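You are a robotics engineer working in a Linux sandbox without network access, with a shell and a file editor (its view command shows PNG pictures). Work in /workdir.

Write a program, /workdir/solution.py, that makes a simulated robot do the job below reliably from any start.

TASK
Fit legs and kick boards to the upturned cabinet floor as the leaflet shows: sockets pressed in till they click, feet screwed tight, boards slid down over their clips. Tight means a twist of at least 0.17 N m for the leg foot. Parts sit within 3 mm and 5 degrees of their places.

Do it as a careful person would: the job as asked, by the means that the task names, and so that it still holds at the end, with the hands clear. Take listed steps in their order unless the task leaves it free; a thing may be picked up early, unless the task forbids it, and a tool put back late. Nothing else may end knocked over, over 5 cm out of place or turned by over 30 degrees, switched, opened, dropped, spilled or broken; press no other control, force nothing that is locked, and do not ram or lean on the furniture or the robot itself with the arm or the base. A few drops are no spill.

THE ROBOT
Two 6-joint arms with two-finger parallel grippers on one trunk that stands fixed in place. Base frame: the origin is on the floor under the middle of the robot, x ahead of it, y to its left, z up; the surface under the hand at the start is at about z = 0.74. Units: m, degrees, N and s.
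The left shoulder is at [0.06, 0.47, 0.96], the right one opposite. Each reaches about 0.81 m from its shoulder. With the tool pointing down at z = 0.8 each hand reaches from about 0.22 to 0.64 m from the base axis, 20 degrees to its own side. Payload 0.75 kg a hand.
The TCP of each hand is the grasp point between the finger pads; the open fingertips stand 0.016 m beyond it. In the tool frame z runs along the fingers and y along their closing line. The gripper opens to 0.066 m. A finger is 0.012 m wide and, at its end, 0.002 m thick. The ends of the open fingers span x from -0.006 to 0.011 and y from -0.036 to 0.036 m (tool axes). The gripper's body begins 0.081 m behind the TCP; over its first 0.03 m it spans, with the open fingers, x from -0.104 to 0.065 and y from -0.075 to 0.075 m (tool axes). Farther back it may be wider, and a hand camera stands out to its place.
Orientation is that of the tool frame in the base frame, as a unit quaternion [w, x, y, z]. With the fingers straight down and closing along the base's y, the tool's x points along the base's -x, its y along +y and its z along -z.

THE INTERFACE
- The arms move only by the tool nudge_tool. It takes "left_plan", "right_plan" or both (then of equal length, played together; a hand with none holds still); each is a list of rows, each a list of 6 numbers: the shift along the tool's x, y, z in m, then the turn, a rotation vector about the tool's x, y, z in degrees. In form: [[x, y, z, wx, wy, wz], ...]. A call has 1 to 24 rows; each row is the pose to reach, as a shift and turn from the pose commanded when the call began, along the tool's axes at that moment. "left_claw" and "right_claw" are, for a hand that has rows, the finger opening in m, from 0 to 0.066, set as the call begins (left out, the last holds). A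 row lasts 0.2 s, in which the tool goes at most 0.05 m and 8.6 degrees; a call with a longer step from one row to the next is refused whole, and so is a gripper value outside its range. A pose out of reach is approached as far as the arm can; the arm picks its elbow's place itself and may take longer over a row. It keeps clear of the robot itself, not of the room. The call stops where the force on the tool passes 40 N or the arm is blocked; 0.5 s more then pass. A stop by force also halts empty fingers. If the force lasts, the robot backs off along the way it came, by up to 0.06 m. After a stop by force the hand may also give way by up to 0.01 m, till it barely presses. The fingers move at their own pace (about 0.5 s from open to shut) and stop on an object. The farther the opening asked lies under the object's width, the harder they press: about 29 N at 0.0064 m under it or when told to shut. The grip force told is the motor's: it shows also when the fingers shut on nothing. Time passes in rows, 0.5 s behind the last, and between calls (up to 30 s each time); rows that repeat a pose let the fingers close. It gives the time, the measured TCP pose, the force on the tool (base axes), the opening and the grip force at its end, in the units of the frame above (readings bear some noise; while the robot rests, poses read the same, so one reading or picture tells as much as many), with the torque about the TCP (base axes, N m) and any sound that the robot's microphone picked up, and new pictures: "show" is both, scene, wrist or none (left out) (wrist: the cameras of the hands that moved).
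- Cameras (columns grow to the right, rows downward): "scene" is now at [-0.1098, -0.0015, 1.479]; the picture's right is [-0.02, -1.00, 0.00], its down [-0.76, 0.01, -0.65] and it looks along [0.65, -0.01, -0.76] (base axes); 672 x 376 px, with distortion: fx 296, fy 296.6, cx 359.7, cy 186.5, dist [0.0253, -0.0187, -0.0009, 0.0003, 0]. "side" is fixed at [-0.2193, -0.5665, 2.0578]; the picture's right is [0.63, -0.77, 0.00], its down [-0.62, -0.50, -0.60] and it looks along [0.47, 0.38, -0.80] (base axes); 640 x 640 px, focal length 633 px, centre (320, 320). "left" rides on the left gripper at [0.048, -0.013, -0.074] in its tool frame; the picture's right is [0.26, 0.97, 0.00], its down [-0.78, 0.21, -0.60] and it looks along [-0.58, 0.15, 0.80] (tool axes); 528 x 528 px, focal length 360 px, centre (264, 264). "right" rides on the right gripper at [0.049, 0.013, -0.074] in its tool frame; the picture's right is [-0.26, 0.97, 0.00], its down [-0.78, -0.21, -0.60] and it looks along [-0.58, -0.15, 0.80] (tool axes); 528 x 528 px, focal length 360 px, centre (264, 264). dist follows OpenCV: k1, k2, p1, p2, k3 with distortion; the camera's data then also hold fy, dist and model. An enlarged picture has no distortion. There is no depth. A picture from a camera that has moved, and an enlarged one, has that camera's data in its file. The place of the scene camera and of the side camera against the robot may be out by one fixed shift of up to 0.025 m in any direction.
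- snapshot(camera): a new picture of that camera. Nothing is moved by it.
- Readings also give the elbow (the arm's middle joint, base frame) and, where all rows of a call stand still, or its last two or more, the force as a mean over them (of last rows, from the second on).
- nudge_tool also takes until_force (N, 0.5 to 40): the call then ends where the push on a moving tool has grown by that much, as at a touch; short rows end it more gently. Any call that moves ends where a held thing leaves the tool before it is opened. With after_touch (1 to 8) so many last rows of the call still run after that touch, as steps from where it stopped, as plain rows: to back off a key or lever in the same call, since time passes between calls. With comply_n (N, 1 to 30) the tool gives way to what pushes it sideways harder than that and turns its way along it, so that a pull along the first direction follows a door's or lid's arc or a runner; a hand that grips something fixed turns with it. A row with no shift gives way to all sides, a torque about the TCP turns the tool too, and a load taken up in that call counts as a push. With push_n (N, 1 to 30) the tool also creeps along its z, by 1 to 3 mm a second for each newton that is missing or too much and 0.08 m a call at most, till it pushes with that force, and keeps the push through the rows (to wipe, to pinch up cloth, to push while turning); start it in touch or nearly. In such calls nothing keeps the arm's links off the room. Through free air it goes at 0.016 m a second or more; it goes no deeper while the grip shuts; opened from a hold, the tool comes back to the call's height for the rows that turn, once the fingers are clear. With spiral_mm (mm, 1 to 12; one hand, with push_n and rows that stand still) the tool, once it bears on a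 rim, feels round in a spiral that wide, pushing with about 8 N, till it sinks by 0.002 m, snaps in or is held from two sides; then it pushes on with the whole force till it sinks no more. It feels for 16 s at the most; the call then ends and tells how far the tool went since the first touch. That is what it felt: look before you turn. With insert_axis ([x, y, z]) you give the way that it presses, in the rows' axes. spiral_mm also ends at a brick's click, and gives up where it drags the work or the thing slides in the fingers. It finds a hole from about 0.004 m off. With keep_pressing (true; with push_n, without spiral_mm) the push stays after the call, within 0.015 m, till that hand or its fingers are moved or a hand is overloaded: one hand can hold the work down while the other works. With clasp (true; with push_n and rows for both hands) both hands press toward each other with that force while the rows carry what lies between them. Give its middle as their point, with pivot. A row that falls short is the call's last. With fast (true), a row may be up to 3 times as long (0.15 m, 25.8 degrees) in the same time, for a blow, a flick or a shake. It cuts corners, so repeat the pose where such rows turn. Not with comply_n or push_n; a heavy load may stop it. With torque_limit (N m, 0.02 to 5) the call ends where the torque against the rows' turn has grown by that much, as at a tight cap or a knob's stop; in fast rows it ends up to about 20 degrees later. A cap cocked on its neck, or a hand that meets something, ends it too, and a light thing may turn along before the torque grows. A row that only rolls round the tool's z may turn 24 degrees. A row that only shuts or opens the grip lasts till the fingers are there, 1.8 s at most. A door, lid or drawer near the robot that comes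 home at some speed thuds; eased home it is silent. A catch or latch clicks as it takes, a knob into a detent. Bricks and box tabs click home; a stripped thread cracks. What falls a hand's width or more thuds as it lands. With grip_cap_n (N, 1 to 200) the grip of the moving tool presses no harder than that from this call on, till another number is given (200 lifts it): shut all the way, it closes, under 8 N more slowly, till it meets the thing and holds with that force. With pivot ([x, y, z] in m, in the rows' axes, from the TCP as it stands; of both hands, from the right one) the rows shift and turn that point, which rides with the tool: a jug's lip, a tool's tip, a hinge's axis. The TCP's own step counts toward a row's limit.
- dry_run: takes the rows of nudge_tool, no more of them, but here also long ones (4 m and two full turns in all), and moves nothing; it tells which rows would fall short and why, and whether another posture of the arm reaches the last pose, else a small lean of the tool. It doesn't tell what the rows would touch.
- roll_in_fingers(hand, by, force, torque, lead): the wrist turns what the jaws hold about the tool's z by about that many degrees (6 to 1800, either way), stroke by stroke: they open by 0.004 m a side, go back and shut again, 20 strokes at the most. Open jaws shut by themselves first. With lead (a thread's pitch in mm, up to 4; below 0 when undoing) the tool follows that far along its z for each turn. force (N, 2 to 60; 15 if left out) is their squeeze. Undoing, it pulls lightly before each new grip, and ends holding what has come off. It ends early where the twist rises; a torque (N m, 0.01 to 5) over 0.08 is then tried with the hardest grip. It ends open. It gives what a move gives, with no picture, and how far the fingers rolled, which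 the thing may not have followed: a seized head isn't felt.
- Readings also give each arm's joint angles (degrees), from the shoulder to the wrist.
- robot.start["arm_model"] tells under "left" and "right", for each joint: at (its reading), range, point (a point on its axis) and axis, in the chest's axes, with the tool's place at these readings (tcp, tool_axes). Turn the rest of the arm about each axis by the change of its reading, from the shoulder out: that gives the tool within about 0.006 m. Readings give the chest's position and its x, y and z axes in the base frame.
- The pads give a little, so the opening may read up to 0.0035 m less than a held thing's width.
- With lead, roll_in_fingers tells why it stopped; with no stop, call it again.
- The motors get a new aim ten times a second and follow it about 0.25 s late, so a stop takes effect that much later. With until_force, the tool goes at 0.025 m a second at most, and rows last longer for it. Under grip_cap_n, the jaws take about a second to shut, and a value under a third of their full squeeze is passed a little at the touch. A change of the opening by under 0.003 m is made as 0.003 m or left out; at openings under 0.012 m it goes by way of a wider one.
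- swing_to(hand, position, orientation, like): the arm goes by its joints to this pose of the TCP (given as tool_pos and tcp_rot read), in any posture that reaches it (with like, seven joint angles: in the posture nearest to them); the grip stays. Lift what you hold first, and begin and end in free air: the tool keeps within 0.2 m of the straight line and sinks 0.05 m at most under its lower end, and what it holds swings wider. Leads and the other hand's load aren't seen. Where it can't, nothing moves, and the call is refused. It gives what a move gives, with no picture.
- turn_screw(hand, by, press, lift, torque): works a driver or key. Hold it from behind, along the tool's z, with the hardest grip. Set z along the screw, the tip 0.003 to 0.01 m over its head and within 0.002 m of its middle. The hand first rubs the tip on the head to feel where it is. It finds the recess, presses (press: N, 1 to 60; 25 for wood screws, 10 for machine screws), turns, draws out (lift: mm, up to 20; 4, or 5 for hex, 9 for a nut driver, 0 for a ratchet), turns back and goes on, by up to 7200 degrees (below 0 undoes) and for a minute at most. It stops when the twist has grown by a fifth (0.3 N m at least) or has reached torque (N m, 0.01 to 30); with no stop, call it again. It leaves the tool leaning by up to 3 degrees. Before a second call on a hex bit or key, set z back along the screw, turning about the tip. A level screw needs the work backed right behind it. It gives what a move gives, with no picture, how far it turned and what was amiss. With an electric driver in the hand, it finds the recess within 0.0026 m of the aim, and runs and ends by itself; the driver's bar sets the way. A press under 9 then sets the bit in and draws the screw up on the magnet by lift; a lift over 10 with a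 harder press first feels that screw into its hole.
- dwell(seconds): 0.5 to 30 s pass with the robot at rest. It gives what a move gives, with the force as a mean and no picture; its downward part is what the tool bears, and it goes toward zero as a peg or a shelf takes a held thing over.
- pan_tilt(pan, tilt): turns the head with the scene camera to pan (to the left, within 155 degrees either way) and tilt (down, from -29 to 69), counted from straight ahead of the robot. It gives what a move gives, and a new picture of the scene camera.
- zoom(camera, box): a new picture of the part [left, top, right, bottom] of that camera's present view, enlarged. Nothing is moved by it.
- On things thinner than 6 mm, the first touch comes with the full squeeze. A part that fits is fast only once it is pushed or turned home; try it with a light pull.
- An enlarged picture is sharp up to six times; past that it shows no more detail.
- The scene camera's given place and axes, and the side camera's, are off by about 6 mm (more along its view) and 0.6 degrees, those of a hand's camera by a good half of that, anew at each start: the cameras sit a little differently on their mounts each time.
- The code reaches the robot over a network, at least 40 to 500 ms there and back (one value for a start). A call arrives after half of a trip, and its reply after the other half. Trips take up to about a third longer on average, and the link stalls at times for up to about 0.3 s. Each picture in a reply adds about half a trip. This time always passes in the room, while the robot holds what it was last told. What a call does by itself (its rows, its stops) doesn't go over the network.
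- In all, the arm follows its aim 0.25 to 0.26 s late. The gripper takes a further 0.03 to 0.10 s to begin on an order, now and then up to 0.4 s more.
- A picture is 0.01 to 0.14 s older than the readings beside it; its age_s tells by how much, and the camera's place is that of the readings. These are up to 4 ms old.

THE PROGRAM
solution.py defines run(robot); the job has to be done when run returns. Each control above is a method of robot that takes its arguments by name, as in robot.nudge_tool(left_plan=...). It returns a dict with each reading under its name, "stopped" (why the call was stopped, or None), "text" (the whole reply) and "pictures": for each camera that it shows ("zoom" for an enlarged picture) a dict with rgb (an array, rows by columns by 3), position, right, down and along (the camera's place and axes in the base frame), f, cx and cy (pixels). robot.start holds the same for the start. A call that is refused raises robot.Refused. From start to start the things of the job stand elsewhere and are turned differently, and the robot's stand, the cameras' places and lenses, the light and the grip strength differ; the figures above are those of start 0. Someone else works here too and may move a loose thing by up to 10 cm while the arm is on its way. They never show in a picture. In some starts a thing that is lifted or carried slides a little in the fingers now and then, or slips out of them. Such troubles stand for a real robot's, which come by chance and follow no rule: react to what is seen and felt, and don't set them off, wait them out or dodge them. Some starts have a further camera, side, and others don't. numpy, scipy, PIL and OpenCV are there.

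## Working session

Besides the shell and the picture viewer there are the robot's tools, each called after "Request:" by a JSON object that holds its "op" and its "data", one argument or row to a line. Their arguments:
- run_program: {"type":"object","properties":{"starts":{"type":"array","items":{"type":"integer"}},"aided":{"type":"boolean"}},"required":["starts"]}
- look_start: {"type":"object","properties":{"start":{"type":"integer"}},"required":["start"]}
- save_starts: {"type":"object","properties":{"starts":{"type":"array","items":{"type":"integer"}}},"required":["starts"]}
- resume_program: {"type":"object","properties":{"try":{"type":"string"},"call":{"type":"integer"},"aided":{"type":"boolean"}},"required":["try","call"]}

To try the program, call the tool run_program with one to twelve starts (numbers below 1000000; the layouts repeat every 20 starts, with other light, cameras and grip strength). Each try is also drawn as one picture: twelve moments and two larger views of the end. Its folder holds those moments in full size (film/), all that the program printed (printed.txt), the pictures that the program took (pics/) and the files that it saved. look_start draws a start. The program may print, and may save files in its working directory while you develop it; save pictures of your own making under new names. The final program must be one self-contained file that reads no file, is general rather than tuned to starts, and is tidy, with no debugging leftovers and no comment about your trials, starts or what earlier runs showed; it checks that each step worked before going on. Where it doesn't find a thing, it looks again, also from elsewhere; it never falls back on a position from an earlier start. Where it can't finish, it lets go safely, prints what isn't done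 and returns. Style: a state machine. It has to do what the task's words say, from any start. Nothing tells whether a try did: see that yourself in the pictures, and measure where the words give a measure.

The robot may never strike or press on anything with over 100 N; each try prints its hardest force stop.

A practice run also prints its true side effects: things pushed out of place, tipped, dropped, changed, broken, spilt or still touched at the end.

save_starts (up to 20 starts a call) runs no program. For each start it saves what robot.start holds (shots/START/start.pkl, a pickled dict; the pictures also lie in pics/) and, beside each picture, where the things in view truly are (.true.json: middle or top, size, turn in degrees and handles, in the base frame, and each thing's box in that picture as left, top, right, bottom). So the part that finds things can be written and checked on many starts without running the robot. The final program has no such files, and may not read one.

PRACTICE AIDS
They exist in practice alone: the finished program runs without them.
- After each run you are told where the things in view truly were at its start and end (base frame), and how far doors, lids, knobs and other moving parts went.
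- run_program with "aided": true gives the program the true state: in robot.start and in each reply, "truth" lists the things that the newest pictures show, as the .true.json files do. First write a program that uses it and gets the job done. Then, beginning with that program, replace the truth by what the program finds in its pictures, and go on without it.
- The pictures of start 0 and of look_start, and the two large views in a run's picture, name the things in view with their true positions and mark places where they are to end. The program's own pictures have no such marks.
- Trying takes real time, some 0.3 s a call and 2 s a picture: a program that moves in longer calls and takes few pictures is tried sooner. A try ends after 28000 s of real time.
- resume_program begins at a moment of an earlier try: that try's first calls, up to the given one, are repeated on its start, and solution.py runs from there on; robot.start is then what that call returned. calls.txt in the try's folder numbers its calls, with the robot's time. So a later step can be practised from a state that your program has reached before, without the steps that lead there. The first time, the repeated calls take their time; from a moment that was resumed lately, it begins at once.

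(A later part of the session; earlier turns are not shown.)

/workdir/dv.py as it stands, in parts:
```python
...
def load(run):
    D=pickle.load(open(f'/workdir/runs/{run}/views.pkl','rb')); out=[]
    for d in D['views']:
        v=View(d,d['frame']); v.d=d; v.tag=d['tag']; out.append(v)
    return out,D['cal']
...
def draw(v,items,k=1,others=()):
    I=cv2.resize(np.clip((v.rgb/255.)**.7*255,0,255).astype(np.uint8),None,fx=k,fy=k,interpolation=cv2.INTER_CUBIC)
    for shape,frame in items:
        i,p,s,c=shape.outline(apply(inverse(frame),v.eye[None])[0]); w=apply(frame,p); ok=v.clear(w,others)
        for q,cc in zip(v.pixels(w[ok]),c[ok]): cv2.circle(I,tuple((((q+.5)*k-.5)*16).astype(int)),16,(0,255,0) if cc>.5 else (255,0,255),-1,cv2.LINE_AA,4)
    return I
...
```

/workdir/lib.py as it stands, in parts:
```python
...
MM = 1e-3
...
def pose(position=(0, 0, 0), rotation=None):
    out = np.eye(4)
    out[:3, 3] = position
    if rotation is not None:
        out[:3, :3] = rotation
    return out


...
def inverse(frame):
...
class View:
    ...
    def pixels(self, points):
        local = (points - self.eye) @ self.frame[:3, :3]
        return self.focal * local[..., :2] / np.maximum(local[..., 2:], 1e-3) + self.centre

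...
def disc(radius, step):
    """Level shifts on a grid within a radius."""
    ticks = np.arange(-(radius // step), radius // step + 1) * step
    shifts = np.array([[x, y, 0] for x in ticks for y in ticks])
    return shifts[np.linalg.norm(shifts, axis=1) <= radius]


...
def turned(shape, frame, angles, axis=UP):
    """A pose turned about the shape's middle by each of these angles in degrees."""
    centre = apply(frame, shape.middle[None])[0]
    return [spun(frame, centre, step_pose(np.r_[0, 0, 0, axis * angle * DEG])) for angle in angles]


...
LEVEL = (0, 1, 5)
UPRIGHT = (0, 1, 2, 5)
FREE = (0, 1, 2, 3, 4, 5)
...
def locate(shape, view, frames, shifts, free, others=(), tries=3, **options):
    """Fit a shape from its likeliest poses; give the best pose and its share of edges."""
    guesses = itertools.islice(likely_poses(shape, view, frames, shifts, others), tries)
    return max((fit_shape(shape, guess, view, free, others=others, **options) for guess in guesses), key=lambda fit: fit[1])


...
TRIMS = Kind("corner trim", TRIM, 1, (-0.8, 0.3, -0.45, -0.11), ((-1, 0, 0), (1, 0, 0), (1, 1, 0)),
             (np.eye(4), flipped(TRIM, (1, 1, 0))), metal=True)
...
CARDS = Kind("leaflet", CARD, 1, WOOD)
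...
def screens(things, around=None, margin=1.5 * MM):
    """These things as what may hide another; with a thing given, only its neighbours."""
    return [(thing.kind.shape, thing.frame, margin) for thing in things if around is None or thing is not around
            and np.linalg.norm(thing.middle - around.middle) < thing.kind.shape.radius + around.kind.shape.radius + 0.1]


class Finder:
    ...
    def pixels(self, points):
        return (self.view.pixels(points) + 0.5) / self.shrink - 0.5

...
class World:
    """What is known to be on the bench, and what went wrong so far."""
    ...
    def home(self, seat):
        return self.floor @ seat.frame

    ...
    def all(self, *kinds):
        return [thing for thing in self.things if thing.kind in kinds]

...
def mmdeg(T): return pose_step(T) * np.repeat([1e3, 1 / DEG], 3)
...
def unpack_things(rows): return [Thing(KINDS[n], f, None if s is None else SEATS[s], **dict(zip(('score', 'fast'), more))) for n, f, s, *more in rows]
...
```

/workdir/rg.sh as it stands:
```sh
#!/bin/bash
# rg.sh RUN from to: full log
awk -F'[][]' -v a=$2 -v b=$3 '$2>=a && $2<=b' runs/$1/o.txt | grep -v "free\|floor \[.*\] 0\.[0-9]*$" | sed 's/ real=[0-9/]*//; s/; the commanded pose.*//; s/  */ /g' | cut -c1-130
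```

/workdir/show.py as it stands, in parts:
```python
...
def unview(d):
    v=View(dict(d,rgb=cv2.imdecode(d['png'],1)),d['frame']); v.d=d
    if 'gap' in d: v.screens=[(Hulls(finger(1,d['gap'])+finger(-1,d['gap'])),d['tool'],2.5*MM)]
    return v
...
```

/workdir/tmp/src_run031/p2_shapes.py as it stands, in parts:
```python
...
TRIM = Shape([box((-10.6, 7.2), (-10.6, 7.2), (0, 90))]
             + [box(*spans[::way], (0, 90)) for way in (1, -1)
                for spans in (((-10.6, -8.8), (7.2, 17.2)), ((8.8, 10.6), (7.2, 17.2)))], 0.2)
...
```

View /workdir/tmp/s.jpg

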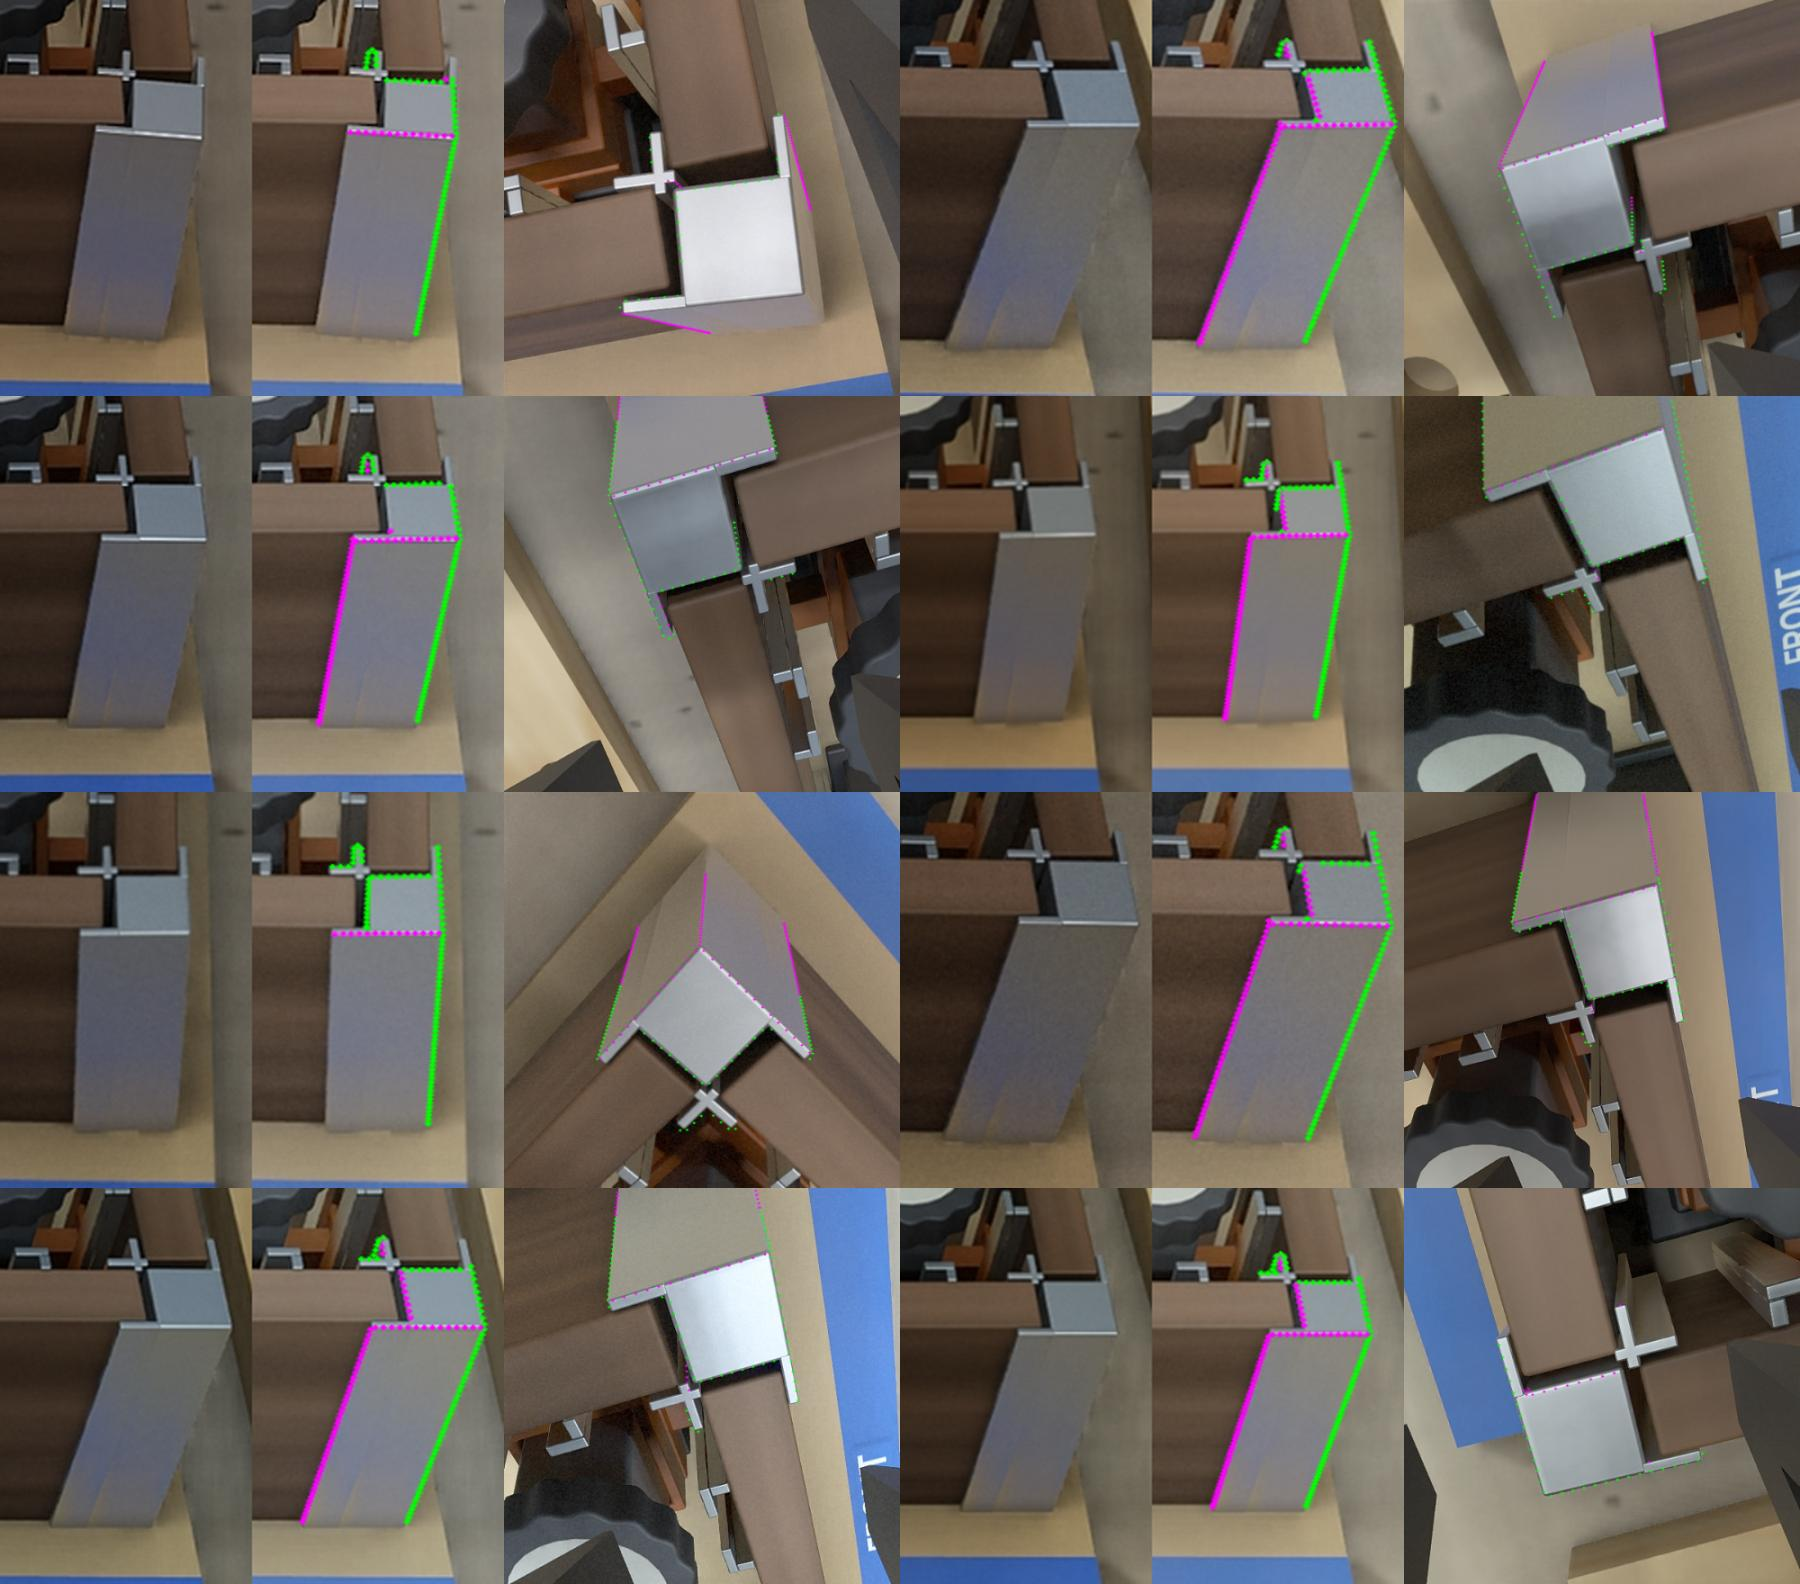

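```bash
cd /workdir && cat > tmp/zj2.py <<'E'
import sys; sys.path.insert(0,'/workdir')
from show import *
TRUE={44:(-.6,-.5,-4.7),63:(-2.2,-1.1,.6),29:(-.2,-.1,-.4),48:(.8,-2.1,1.6),65:(.5,.1,2.2),74:(.5,-1.5,0),31:(-.2,-.7,.4),37:(.5,-.5,0)}
res={}
for s,tr in TRUE.items():
    run=f'032_start{s}'
    last=pickle.load(open(f'runs/{run}/log.pkl','rb'))['last']; T=unpack_things(last['things']); W=World(T[0].frame); W.things+=T[1:]
    t=W.all(TRIMS)[0]; home=W.home(t.seat)
    n=[int(l[1:].split(']')[0]) for l in open(f'runs/{run}/o.txt') if 'judge corner' in l][-1]
    v=unview(pickle.load(open(f'runs/{run}/z{n:04d}.pkl','rb')))
    for name,m,free in (('m1.5',1.5,LEVEL),('m0',0,LEVEL),('m-1.5',-1.5,LEVEL),('m-1.5U',-1.5,UPRIGHT),('m-3',-3,LEVEL),('m-3U',-3,UPRIGHT),('m-3F',-3,FREE)):
        oth=screens(W.things,t,m*MM)
        f,sh=locate(TRIM,v,turned(TRIM,home,range(-9,10,3)),disc(5*MM,0.6*MM),free,oth,6,blurs=(1,.6,.4,.3))
        e=mmdeg(inverse(home@pose(TRIM.middle))@f@pose(TRIM.middle))
        res.setdefault(name,[]).append(np.r_[e[[0,1,5]]-tr,sh,e[2]])
for k,r in res.items():
    r=np.array(r); print(k,'mean',r.mean(0),'sd',r.std(0),'yaw',r[:,2].round(1))
E
python3 tmp/zj2.py; sed -n 1,171p src/p2_shapes.py
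```

```text
m1.5 mean [ 0.36  0.81  1.13  0.67 -0.  ] sd [0.44 0.65 1.75 0.06 0.  ] yaw [ 4.8  0.5  3.4  0.1 -0.2 -0.1  0.1  0.4]
m0 mean [ 0.29  0.49  0.77  0.6  -0.  ] sd [0.43 0.4  0.75 0.08 0.  ] yaw [0.2 1.9 0.2 0.5 0.1 1.8 0.1 1.5]
m-1.5 mean [ 0.3   0.48  0.81  0.59 -0.  ] sd [0.51 0.4  1.12 0.07 0.  ] yaw [ 0.2  2.3 -0.1  0.4 -0.5  2.9  0.1  1.3]
m-1.5U mean [ 2.98 -0.41  0.01  0.62 -3.6 ] sd [1.88 0.56 0.73 0.06 2.51] yaw [-0.5  1.8 -0.2  0.3 -0.3 -0.5 -0.4 -0.1]
m-3 mean [ 0.3   0.47  0.83  0.56 -0.  ] sd [0.51 0.4  1.03 0.09 0.  ] yaw [ 0.2  2.4 -0.1  0.4 -0.5  2.4  0.5  1.3]
m-3U mean [ 2.56 -0.31  0.25  0.58 -3.1 ] sd [2.49 1.12 1.02 0.08 3.42] yaw [ 0.1  0.9 -0.3  0.3 -0.3  2.1 -1.6  0.9]
m-3F mean [ 5.01 -1.22 -0.43  0.6  -5.01] sd [2.32 1.3  1.06 0.07 1.73] yaw [-1.4  1.9 -1.8  0.1 -0.6 -0.9 -0.4 -0.4]
# ---------------------------------------------------------------- shapes

class Hulls:
    """Convex solids, each kept as its bounding planes."""

    def __init__(self, clouds):
        self.clouds = [np.asarray(cloud, float) for cloud in clouds]
        planes = [np.unique(ConvexHull(cloud).equations.round(8), axis=0) for cloud in self.clouds]
        self.firsts = np.cumsum([0] + [len(one) for one in planes[:-1]])
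        planes = np.concatenate(planes)
        self.normals, self.levels = planes[:, :3].T, planes[:, 3]
        self.corners = np.concatenate(self.clouds)
        self.low, self.high = self.corners.min(0), self.corners.max(0)
        self.middle = (self.low + self.high) / 2
        self.radius = np.linalg.norm(self.corners - self.middle, axis=1).max()

    def distance(self, points):
        """A lower bound of each point's distance; negative inside."""
        if len(points) > 20000:
            return np.concatenate([self.distance(some) for some in np.array_split(points, 8)])
        return np.maximum.reduceat(points @ self.normals + self.levels, self.firsts, -1).min(-1)

    def hides(self, points, eye, margin=0.0):
        """Whether a solid, grown by the margin, lies between each point and the eye."""
        heights = points @ self.normals + self.levels - margin
        rates = (eye - points) @ self.normals
        rates[abs(rates) < 1e-12] = 1e-12
        shares = -heights / rates
        enter = np.maximum.reduceat(np.where(rates < 0, shares, 0), self.firsts, -1)
        leave = np.minimum.reduceat(np.where(rates > 0, shares, 1), self.firsts, -1)
        return (np.maximum(enter, 0) < np.minimum(leave, 1)).any(-1)


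@dataclass
class Prism:
    """An upright prism over a counter-clockwise outline."""
    outline: np.ndarray
    bottom: float
    top: float
    round: bool = False

    def corners(self):
        return np.array([[x, y, z] for x, y in self.outline for z in (self.bottom, self.top)])

    def edges(self, spacing):
        """Rows of a point on an edge, the two faces' normals, and whether the edge is smooth."""
        following = np.roll(self.outline, -1, 0)
        normals = unit(np.c_[(following - self.outline)[:, ::-1] * [1, -1], np.zeros(len(following))])
        rows = []
        for k, (one, other) in enumerate(zip(self.outline, following)):
            rows += [np.r_[point, normals[k], sign * UP, 0]
                     for sign, z in ((-1, self.bottom), (1, self.top))
                     for point in along(np.r_[one, z], np.r_[other, z], spacing)]
            rows += [np.r_[point, normals[k - 1], normals[k], self.round]
                     for point in along(np.r_[one, self.bottom], np.r_[one, self.top], spacing)]
        return np.array(rows)


def along(one, other, spacing):
    count = max(1, round(np.linalg.norm(other - one) / spacing))
    return one + (other - one) * (np.arange(count)[:, None] + 0.5) / count


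def box(x, y, z):
    """A box from its spans in millimetres; a single number spans both ways."""
    (x0, x1), (y0, y1), (z0, z1) = (np.sort(span if np.ndim(span) else (-span, span)) * MM for span in (x, y, z))
    return Prism(np.array([[x0, y0], [x1, y0], [x1, y1], [x0, y1]]), z0, z1)


def rod(radius, z, x=0.0, y=0.0, sides=16):
    angles = np.arange(sides) * 2 * np.pi / sides
    radius = radius * 2 / (1 + np.cos(np.pi / sides))
    return Prism((np.c_[np.cos(angles), np.sin(angles)] * radius + [x, y]) * MM, z[0] * MM, z[1] * MM, True)


def tube(inner, outer, z):
    return [box(*spans, z) for sign in (-1, 1)
            for spans in (((sign * inner, sign * outer), outer), (outer, (sign * inner, sign * outer)))]


class Shape(Hulls):
    """A rigid thing made of prisms, with the edges by which it is seen; a ring below its top is a bore's bottom."""

    def __init__(self, prisms, fillet=0.0, rings=(), spacing=2.0):
        super().__init__([prism.corners() for prism in prisms])
        self.spacing = spacing
        rows = np.concatenate([prism.edges(spacing * MM) for prism in prisms])
        point, one, other = rows[:, :3], rows[:, 3:6], rows[:, 6:9]
        beside, across, beyond = (self.distance(point + 0.05 * MM * unit(way)) < 0
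                                  for way in (one - other, other - one, one + other))
        smooth = rows[:, 9] > 0
        convex = ~beyond & (smooth | ~beside & ~across)
        concave = beyond & (beside != across) & ~smooth
        rows[concave & beside, 3:6] *= -1
        rows[concave & across, 6:9] *= -1
        rows = np.c_[rows, convex, convex * ~smooth * fillet * MM, np.zeros(len(rows))][convex | concave]
        for radius, x, y, z in rings:
            angles = np.linspace(0, 2 * np.pi, max(16, round(2 * np.pi * radius / spacing)), endpoint=False)
            spokes = np.c_[np.cos(angles), np.sin(angles), np.zeros(len(angles))]
            rows = np.r_[rows, [np.r_[(radius * spoke + [x, y, z]) * MM, UP, unit(UP + 0.01 * spoke), 0, 0, 0, self.high[2] - z * MM]
                                for spoke in spokes]]
        _, kept = np.unique(rows[:, :3].round(5), axis=0, return_index=True)
        rows = rows[np.sort(kept)]
        self.points, self.faces = rows[:, :3], rows[:, 3:9].reshape(-1, 2, 3)
        self.smooth, self.convex, self.fillets = rows[:, 9] > 0, rows[:, 10] > 0, rows[:, 11:12]
        self.depths = rows[:, 12]
        self.tangents = unit(np.cross(self.faces[:, 0], self.faces[:, 1]))

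    def outline(self, eye):
        """The edge points seen from an eye, with their outward directions and how much each counts."""
        sight = unit(eye - self.points)
        facing = (self.faces @ sight[..., None])[..., 0]
        contour = (facing.prod(1) < 0) & self.convex
        outward = self.faces.sum(1)
        sideways = np.cross(self.tangents, sight)
        trust = np.minimum(1.5 * np.linalg.norm(sideways, axis=1), 1) * np.where(contour, 1.0, 0.5)
        sideways = unit(sideways) * np.sign((sideways * outward).sum(1, keepdims=True))
        seen = contour | ((facing.min(1) > 0.12) & ~self.smooth)
        mouths = self.points + sight * self.depths[:, None] / np.maximum(sight[:, 2:], 1e-3)
        seen &= (self.depths < MM) | ((mouths[:, :2] ** 2).sum(1) < 0.9 * (self.points[:, :2] ** 2).sum(1))
        seen[seen] = ~self.hides(mouths[seen] + 0.1 * MM * outward[seen], eye)
        points = self.points + self.fillets * (np.where(contour[:, None], sideways, unit(outward)) - outward)
        return np.flatnonzero(seen), points[seen], sideways[seen], trust[seen]


def finger(side, opening):
    """The corners of a finger's blade and of its root, in the tool's frame."""
    sections = np.array([[16, 1, 4, 0, 2.5], [-3, -6, 11, 1, 7], [-30, -18, 19, 3, 19], [-54, -27, 27, 5, 26],
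                         [-62, -27, 27, 5, 28], [-82, -24, 24, 4, 33]]) * MM
    corners = np.array([[[x, side * (opening / 2 + y), z] for x in spans[:2] for y in spans[2:]]
                        for z, *spans in sections])
    return [corners[:4].reshape(-1, 3), corners[3:].reshape(-1, 3)]


@functools.cache
def fingers(opening):
    return Hulls(finger(1, opening) + finger(-1, opening))


def hand_body(side):
    return [part.corners() for part in (box(28, 76, (-106, -79)), box((26, 64), (2 * side, -25 * side), (-99, -75)),
                                        box((-118, -40), 27, (-142, -101)), box((-42, 30), 30, (-215, -90)))]


FLOOR_Z = BENCH_Z + 18 * MM
CORNERS = np.array([[-1, 1, 0], [-1, -1, 0], [1, -1, 0], [1, 1, 0]])
LEGS = CORNERS * [65 * MM, 85 * MM, 0]
HOLES = (LEGS[:, None] + CORNERS * 16 * MM).reshape(-1, 3)


def board(length, rails):
    strips = [box((x + side * inner, x + side * 13.4), y, (0, 90))
              for x in rails for side in (-1, 1) for inner, y in ((10.8, (0, 4.2)), (4.9, (4.2, 6.7)))]
    return Shape([box(length / 2, (-16, 0), (0, 90))] + strips, 0.4, spacing=2.5)


SOCKET = Shape([box(26.7, 26.7, (11, 16))] + tube(15.15, 20.3, (16, 39.9))
               + [rod(3.5, (0, 11), 16 * x, 16 * y, 8) for x, y, _ in CORNERS], 0.8)
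POST = Shape([box(14.7, 14.7, (0, 79.9))], 0.75, [(11.4, 0, 0, 79.9), (11.4, 0, 0, 50.1)])
CLIP = Shape(tube(15.4, 18.7, (0, 13.9)) + [box((18.7, 32.1), 4, (3, 11)), box((32.1, 34.6), 9.9, (0, 13.9))], 0.7, spacing=1.5)
FOOT = Shape([rod(10, (0, 26)), rod(23.9, (26, 38))], 0.5, [(18.0, 0, 0, 38)])
LONG_BOARD = board(270, (-70, 100))
SHORT_BOARD = board(215, (-72.5, 57.5))
TRIM = Shape([box((-10.6, 7.2), (-10.6, 7.2), (0, 90))]
             + [box(*spans[::way], (0, 90)) for way in (1, -1)
                for spans in (((-10.6, -8.8), (7.2, 17.2)), ((8.8, 10.6), (7.2, 17.2)))], 0.2)

PANEL = Shape([box((-155, 115), 150, (-18, 0))], 0.5, [(4.1, x / MM, y / MM, 0) for x, y, _ in HOLES], 4.0)
STRIP = Shape([box(150, 26.5, (0, 22))], 0.5, [(11.5, 78 * k, 0, 22) for k in (-1.5, -0.5, 0.5, 1.5)], 4.0)
RACK = Shape([box(40, 65, (0, 8))] + [box(40, y, (8, 35)) for y in ((-65, -46.5), 29.5, (46.5, 65))], 0.5, spacing=4.0)
CARD = Shape([box((0, 2), 210, (0, 290))], spacing=6.0)
```

```bash
cd /workdir && ./rg.sh 032_start58 1211 1245 | cut -c1-150; cat lg.py; python3 lg.py 032_start58 1214 1221; python3 lg.py 032_start58 497 502;  python3 lg.py 032_start60 600 605; python3 lg.py 032_start63 1048 1052; cat src/p4_arm.py | sed -n 75,196p
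```

```text
[1211] judge long board [-1.7 0.3 -0. 0.2] seat True fast True askew False
[1211] == short board #17 right at [ 427. -335. 793.] tilt 5 cost 0.3 t=2691 mem=286
[1213] seen [ 0. -0.3 0. 0. 0. 0. ] 0.78
[1218] in hand [ 5.56 0.12 -0.13 -0.24 -1.26 -0.53] gap 15.6 0.88
[1219] !! nudge_tool None stopped in row 13 (right hand): the held thing left the tool
[1219] >>> Setback: the right arm was stopped in row 13 (right hand): the held thing left the tool
[1226] judge long board [-1.5 0.3 -0. 0.2] seat True fast True askew False
[1232] NEW [('short ', 524, -343, 0.34, 'LYING')] missing []
[1232] == inspect t=2718 mem=286
[1235] gauge short board nan 0.15
[1241] judge long board [-1.5 0.3 -0. 0.2] seat True fast True askew False
[1241] == confirm t=2758 mem=286
[1243] seen [-10.4 2.7 4. 6.2 0.1 1.5] 0.62
[1243] >>> Setback: no short board was found that a hand can fit.
"""lg.py RUN from to : per-call readings"""
from lib import *
import sys,pickle
D=pickle.load(open(f'runs/{sys.argv[1]}/log.pkl','rb')); job=unpack(D['last'],None)
for l in D['log']:
    if int(sys.argv[2])<=l['n']<=int(sys.argv[3]):
        r,k=l['reply'],l['args']
        if 'time_s' not in r: print(l['n'],l['name'],k); continue
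        h=job.hands[0 if 'left_plan' in k or k.get('hand')=='left' else 1]; h.read(r)
        print(l['n'],l['name'][:5],h.side[0],len(k.get(h.side+'_plan',[])),k.get(h.side+'_claw',''),f"t={r['time_s']}",(h.tool[:3,3]*1e3).round(1),(h.joints/DEG).round(1),'F',h.force.round(),'M',h.moment,f'gap {h.opening*1e3:.1f}',r[h.side+'_grasp_force'],r.get('heard',''))
1214 nudge r 10  t=2699.2 [ 406.6 -330.8  848.9] [ 24.   13.5 115.8  -3.3  43.8  44.2] F [0. 0. 2.] M [ 0.    0.05 -0.03] gap 29.5 0.0 
1215 nudge r 9  t=2701.6 [ 407.9 -332.8  826.4] [ 23.7  16.6 116.6  -3.7  40.1  44.9] F [-1. -0.  2.] M [0.03 0.05 0.04] gap 29.5 0.1 
1216 nudge r 4 0.0 t=2703.1 [ 407.9 -333.   826.1] [ 23.7  16.6 116.5  -3.9  40.2  45.2] F [-0. -1.  4.] M [0.1  0.11 0.01] gap 15.6 33.0 
1217 nudge r 8  t=2705.3 [ 407.1 -333.2  865.8] [ 23.7  11.8 114.2  -3.2  47.8  44.2] F [-1. -0. -4.] M [ 0.03 -0.01 -0.02] gap 15.6 33.0 
1218 zoom {'camera': 'right', 'box': [0, 0, 517, 517]}
1219 nudge r 16  t=2709.4 [ 518.4 -189.5  928.4] [32.9 36.9 59.8 -1.9 76.9 40.2] F [3. 3. 0.] M [-0.03  0.02  0.01] gap 0.0 25.7 
1220 nudge r 4 0.008 t=2711.0 [ 518.5 -189.4  928.3] [32.9 36.9 59.9 -1.8 76.8 40.2] F [3. 3. 0.] M [-0.05  0.03  0.01] gap 7.9 0.0 
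1221 nudge r 8  t=2713.2 [ 517.2 -189.3  969.4] [32.9 36.4 52.9 -1.6 84.7 39.9] F [ 0.  0. -2.] M [-0.01 -0.04 -0.05] gap 7.9 0.1 
497 nudge r 9  t=1129.3 [392.4  38.1 823.8] [56.6 42.  76.6  4.9 28.5 -6.4] F [-3. -5.  1.] M [-0.13  0.05 -0.01] gap 43.7 0.1 
498 nudge r 4 0.0 t=1130.9 [393.   39.3 824. ] [56.6 42.2 76.2  4.9 28.5 -6.4] F [-2. -3.  2.] M [-0.05  0.02  0.  ] gap 29.0 33.0 
499 nudge r 8  t=1133.0 [394.4  38.9 866.2] [56.6 38.5 74.3  3.8 34.3 -5.2] F [ 1. -0. -3.] M [-0.01 -0.05  0.03] gap 29.0 33.1 
500 zoom {'camera': 'right', 'box': [74, 0, 435, 361]}
501 nudge r 24  t=1137.1 [451.   -9.4 906.2] [52.2 36.2 69.5 -7.6 44.6 20. ] F [0. 0. 0.] M [-0.07  0.01 -0.01] gap 0.0 25.5 
502 nudge r 4 0.008 t=1138.7 [450.6  -9.2 906.1] [52.2 36.2 69.5 -7.4 44.6 20. ] F [-1. -1. -1.] M [-0.03 -0.01 -0.02] gap 7.9 0.0 
600 nudge r 4 0.0 t=1391.5 [ 615.8 -278.7  780.7] [20.1 45.4 78.5 -2.3 29.5 -0.2] F [-1. -1.  0.] M [-0.08  0.07  0.02] gap 46.8 33.2 
601 nudge r 8  t=1393.8 [ 616.9 -278.3  822.9] [20.1 41.2 77.4 -2.2 34.9 -0.4] F [ 0.  0. -2.] M [ 0.   -0.05  0.01] gap 46.8 32.9 
602 zoom {'camera': 'right', 'box': [129, 71, 395, 337]}
603 nudge r 24  t=1400.1 [ 328.  -216.2 1058. ] [43.7 -2.2 93.3 -0.  80.6 -5.4] F [-2. -2. -2.] M [-0.09  0.02  0.  ] gap 36.8 0.1 
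604 nudge r 9  t=1401.2 [ 329.8 -213.5 1058.2] [43.8 -1.7 92.8 -0.  80.5 -5.3] F [1. 0. 0.] M [-0.06  0.05 -0.04] gap 0.0 25.8 thud
605 nudge r 4 0.008 t=1403.0 [ 330.1 -213.1 1058.3] [43.8 -1.7 92.8 -0.  80.3 -5.2] F [2. 2. 1.] M [-0.05  0.02  0.01] gap 8.0 0.0 
1048 nudge r 10  t=2578.2 [ 478.4 -460.3  848.9] [  3.4  22.2 101.7  -3.2  53.  -10.2] F [-0.  0.  2.] M [ 0.01  0.08 -0.02] gap 30.0 0.1 
1049 nudge r 9  t=2580.7 [ 480.4 -460.6  827.3] [  3.4  24.8 102.2  -3.2  49.8 -10.1] F [1. 0. 1.] M [ 0.03  0.07 -0.02] gap 30.0 0.2 
1050 nudge r 4 0.0 t=2582.3 [ 480.3 -460.9  827. ] [  3.4  24.8 102.2  -3.3  49.8 -10.1] F [-1. -0.  5.] M [ 0.04  0.07 -0.01] gap 15.5 33.3 
1051 nudge r 8  t=2584.8 [ 480.6 -460.7  869.1] [  3.5  20.5  99.8  -3.3  56.5 -10.2] F [-0.  0. -3.] M [ 0.   -0.04  0.  ] gap 0.0 26.1 
1052 nudge r 4 0.008 t=2586.4 [ 479.7 -461.   868.9] [  3.4  20.5  99.8  -3.3  56.8 -10.2] F [-1. -1.  0.] M [ 0.   -0.08 -0.02] gap 8.0 0.0 
    def read(self, reply):
        """Take in a reply, merging its rounded readings into fine joint angles."""
        rough = np.delete(reply[self.side + "_joint angles"], 2) * DEG * self.mirror
        tool, points, axes = chain(self.shoulder, rough)
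        told = self.read_tool(reply)
        elbow_rate = np.cross(axes, points[2] - points).T * [1, 1, 0, 0, 0, 0]
        rates = np.r_[np.cross(axes, tool[:3, 3] - points).T, elbow_rate, axes.T, np.eye(6)]
        errors = np.r_[told[:3, 3] - tool[:3, 3], reply[self.side + "_elbow"] - points[2],
                       pose_step(told @ inverse(tool))[3:], np.zeros(6)]
        weights = np.repeat([7.0, 3.5, 1.0, 1.0, 1.0], 3)
        self.joints = rough + np.linalg.lstsq(rates * weights[:, None], errors * weights)[0]
        self.force = np.array(reply[self.side + "_ft_force"])
        self.moment = np.array(reply[self.side + "_moment"])
        self.opening = reply[self.side + "_finger_gap"]
        self.heard += reply.get("heard", "")

    def tool_at(self, joints):
        return self.base @ chain(self.shoulder, joints + self.offsets)[0]

    @property
    def tool(self):
        return self.tool_at(self.joints)

    def look(self, points=None, margin=10 * MM):
        """A picture from the hand's camera, whole or enlarged about these points."""
        if points is None:
            picture = self.robot.snapshot(camera=self.side)["pictures"][self.side]
        else:
            box = self.view_from(self.tool, self.opening).box(points, margin)
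            picture = self.robot.zoom(camera=self.side, box=box)["pictures"]["zoom"]
        joints = joints_for(self.shoulder, camera_pose(picture) @ inverse(self.given_mount))
        if abs(joints - self.joints).max() < 3 * DEG:
            self.joints = joints
        return self.view_from(self.tool, self.opening, picture)

    def view_from(self, tool, opening, picture=None):
        """The camera's view past the fingers; a narrow gap between them is kept open to their very faces."""
        view = View(picture or self.lens, tool @ self.mount)
        view.screens = [(fingers(round(max(opening, 0.02), 3)), tool, 2.5 * MM)]
        return view

    def solve(self, tool, slack=0.0):
        """Joint readings that put the tool truly at these poses; NaN where none do."""
        joints = joints_for(self.shoulder, inverse(self.base) @ tool) - self.offsets
        within = ((joints > JOINT_LOW - slack) & (joints < JOINT_HIGH + slack)).all(-1, keepdims=True)
        return np.where(within, joints, np.nan)

    def gravity(self, joints):
        tool, points, axes = chain(self.shoulder, joints)
        masses = ((0.8, 0.3 * points[1] + 0.7 * points[2], 2), (0.7, (points[2] + points[3]) / 2, 3),
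                  (0.9, points[3] + tool[:3, :3] @ [-0.015, 0, 0.09], 6))
        torque = np.zeros(6)
        for mass, centre, count in masses:
            torque[:count] += (np.cross(centre - points, -9.81 * mass * UP) * axes).sum(1)[:count]
        return torque

    def edges(self, joints):
        """How far the aim must lead each joint to move it backward, and forward."""
        torque = self.gravity(joints)
        sag = -np.array([0, 0.16, 0.14, 0.65, 0.55, 0]) * torque
        friction = np.array([0.24, 0.14, 0.5, 0.18, 0.2, 0.3]) + [0, 0.08, 0, 0, 0, 0] * abs(torque)
        return np.array([sag - friction, sag + friction]) * DEG

    def lead(self, joints, sense):
        back, forth = self.edges(joints)
        return (back + forth) / 2 + sense * (forth - back) / 2

    def yield_to(self, joints, force, point, moment=(0, 0, 0)):
        """The extra aim that makes the hand exert this force at a point, and this moment."""
        _, points, axes = chain(self.shoulder, joints + self.offsets)
        return (np.cross(axes, point - points) @ force + axes @ moment) / self.STIFFNESS

    def swing(self, joints):
        """Go to these joints by the robot's own planner, which also resets the aim."""
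        aim = joints + self.lead(joints, 0)
        tool = chain(self.shoulder, aim)[0]
        reply = self.robot.swing_to(
            hand=self.side, position=tool[:3, 3].tolist(),
            orientation=np.roll(Rotation.from_matrix(tool[:3, :3]).as_quat(), 1).tolist(),
            like=np.insert(aim * self.mirror / DEG, 2, 0).tolist())
        self.aim, self.sense = aim, np.zeros(6)
        self.read(reply)

    def rows_to(self, aims, pace):
        """Split a path of joint aims into steps that a row can take."""
        rows, last = [], self.aim
        for aim in aims:
            for count in itertools.count(1):
                between = np.linspace(last, aim, count + 1)
                tools = chain(self.shoulder, between)[0]
                steps = pose_step(inverse(tools[:-1]) @ tools[1:])
                if np.linalg.norm(steps.reshape(-1, 2, 3) / [[0.046], [7.4 * DEG]], axis=2).max() < pace:
                    break
            rows += list(between[1:])
            last = aim
        return np.array(rows)

    def send(self, aims, claw=None, **options):
        """Play joint aims as rows of the tool's motion."""
        rows, self.wanted = self.rows_to(aims, 3 if options.get("fast") else 1), aims[-1]
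        if claw is not None:
            options[self.side + "_claw"] = float(np.clip(claw, 0, OPEN))
        while len(rows):
            steps = pose_step(inverse(chain(self.shoulder, self.aim)[0]) @ chain(self.shoulder, rows[:24])[0])
            steps[:, 3:] /= DEG
            count = np.argmax(np.r_[np.linalg.norm(steps[:, 3:], axis=1) > 100, True])
            reply = self.robot.nudge_tool(**{self.side + "_plan": steps[:count].tolist()}, **options)
            self.aim, rows = rows[count - 1], rows[count:]
            self.read(reply)
            if reply["stopped"] or "out of reach" in reply["text"] and abs(self.aim - self.joints).max() > 4 * DEG:
                self.aim = self.joints + self.lead(self.joints, 0)
                raise Trouble(f"the {self.side} arm was {reply['stopped'] or 'kept from its aim'}")

    def follow(self, path, claw=None, extra=0.0):
        """Run along a path of joint readings, leading each joint the way it moves."""
        aims, last = [], self.joints
        for joints in path:
            moving = abs(joints - last) > self.TOLERANCE
            self.sense = np.where(moving, np.sign(joints - last), self.sense)
            last = np.where(moving, joints, last)
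            aims.append(joints + self.lead(joints, self.sense) + extra)
        self.send(aims, claw)
```

```bash
cd /workdir && cat > tmp/ovs.py <<'E'
"""ovs.py RUN ovcall statecall x y [half]: crop of an overview with the things drawn"""
import sys; sys.path.insert(0,'/workdir')
from show import *
run,ov,st,x,y=sys.argv[1],*map(int,sys.argv[2:6]); h=int(sys.argv[6]) if len(sys.argv)>6 else 170
v=unview(pickle.load(open(f'runs/{run}/ov{ov:04d}.pkl','rb')))
T=unpack_things(pickle.load(open(f'runs/{run}/s{st:04d}.pkl','rb'))['things'])
c=v.pixels(np.array([[x/1e3,y/1e3,.76]]))[0].astype(int)
I=draw(v,[(t.kind.shape,t.frame) for t in T if t.kind is not CARDS],2)
J=draw(v,[],2)
s=np.s_[max(0,2*(c[1]-h)):2*(c[1]+h),max(0,2*(c[0]-h)):2*(c[0]+h)]
print(v.rgb.shape, v.focal)
cv2.imwrite('tmp/o.jpg',np.hstack([J[s],I[s]])[...,::-1])
E
python3 tmp/ovs.py 032_start58 1232 1232 520 -340 200; python3 show.py 032_start58 1243 1258 1273; sed -n 1,126p src/p5_calib.py | grep -n "def \|class " 
```

```text
(518, 1654, 3) 1053.6599999999999
3:class Head:
6:    def __init__(self, robot):
12:    def look(self, points, margin=0.0):
17:    def overview(self, bench, rows, columns):
35:    def settle(self, given, true):
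40:def level_pose(x, y, z, angle):
44:def sight_floor(head):
56:def lookouts(arm, floor, count):
80:def fit_calibration(arms, sights, rough):
82:    def adopt(values):
88:    def misfits(values):
103:def calibrate(head, arms, count=12):
```

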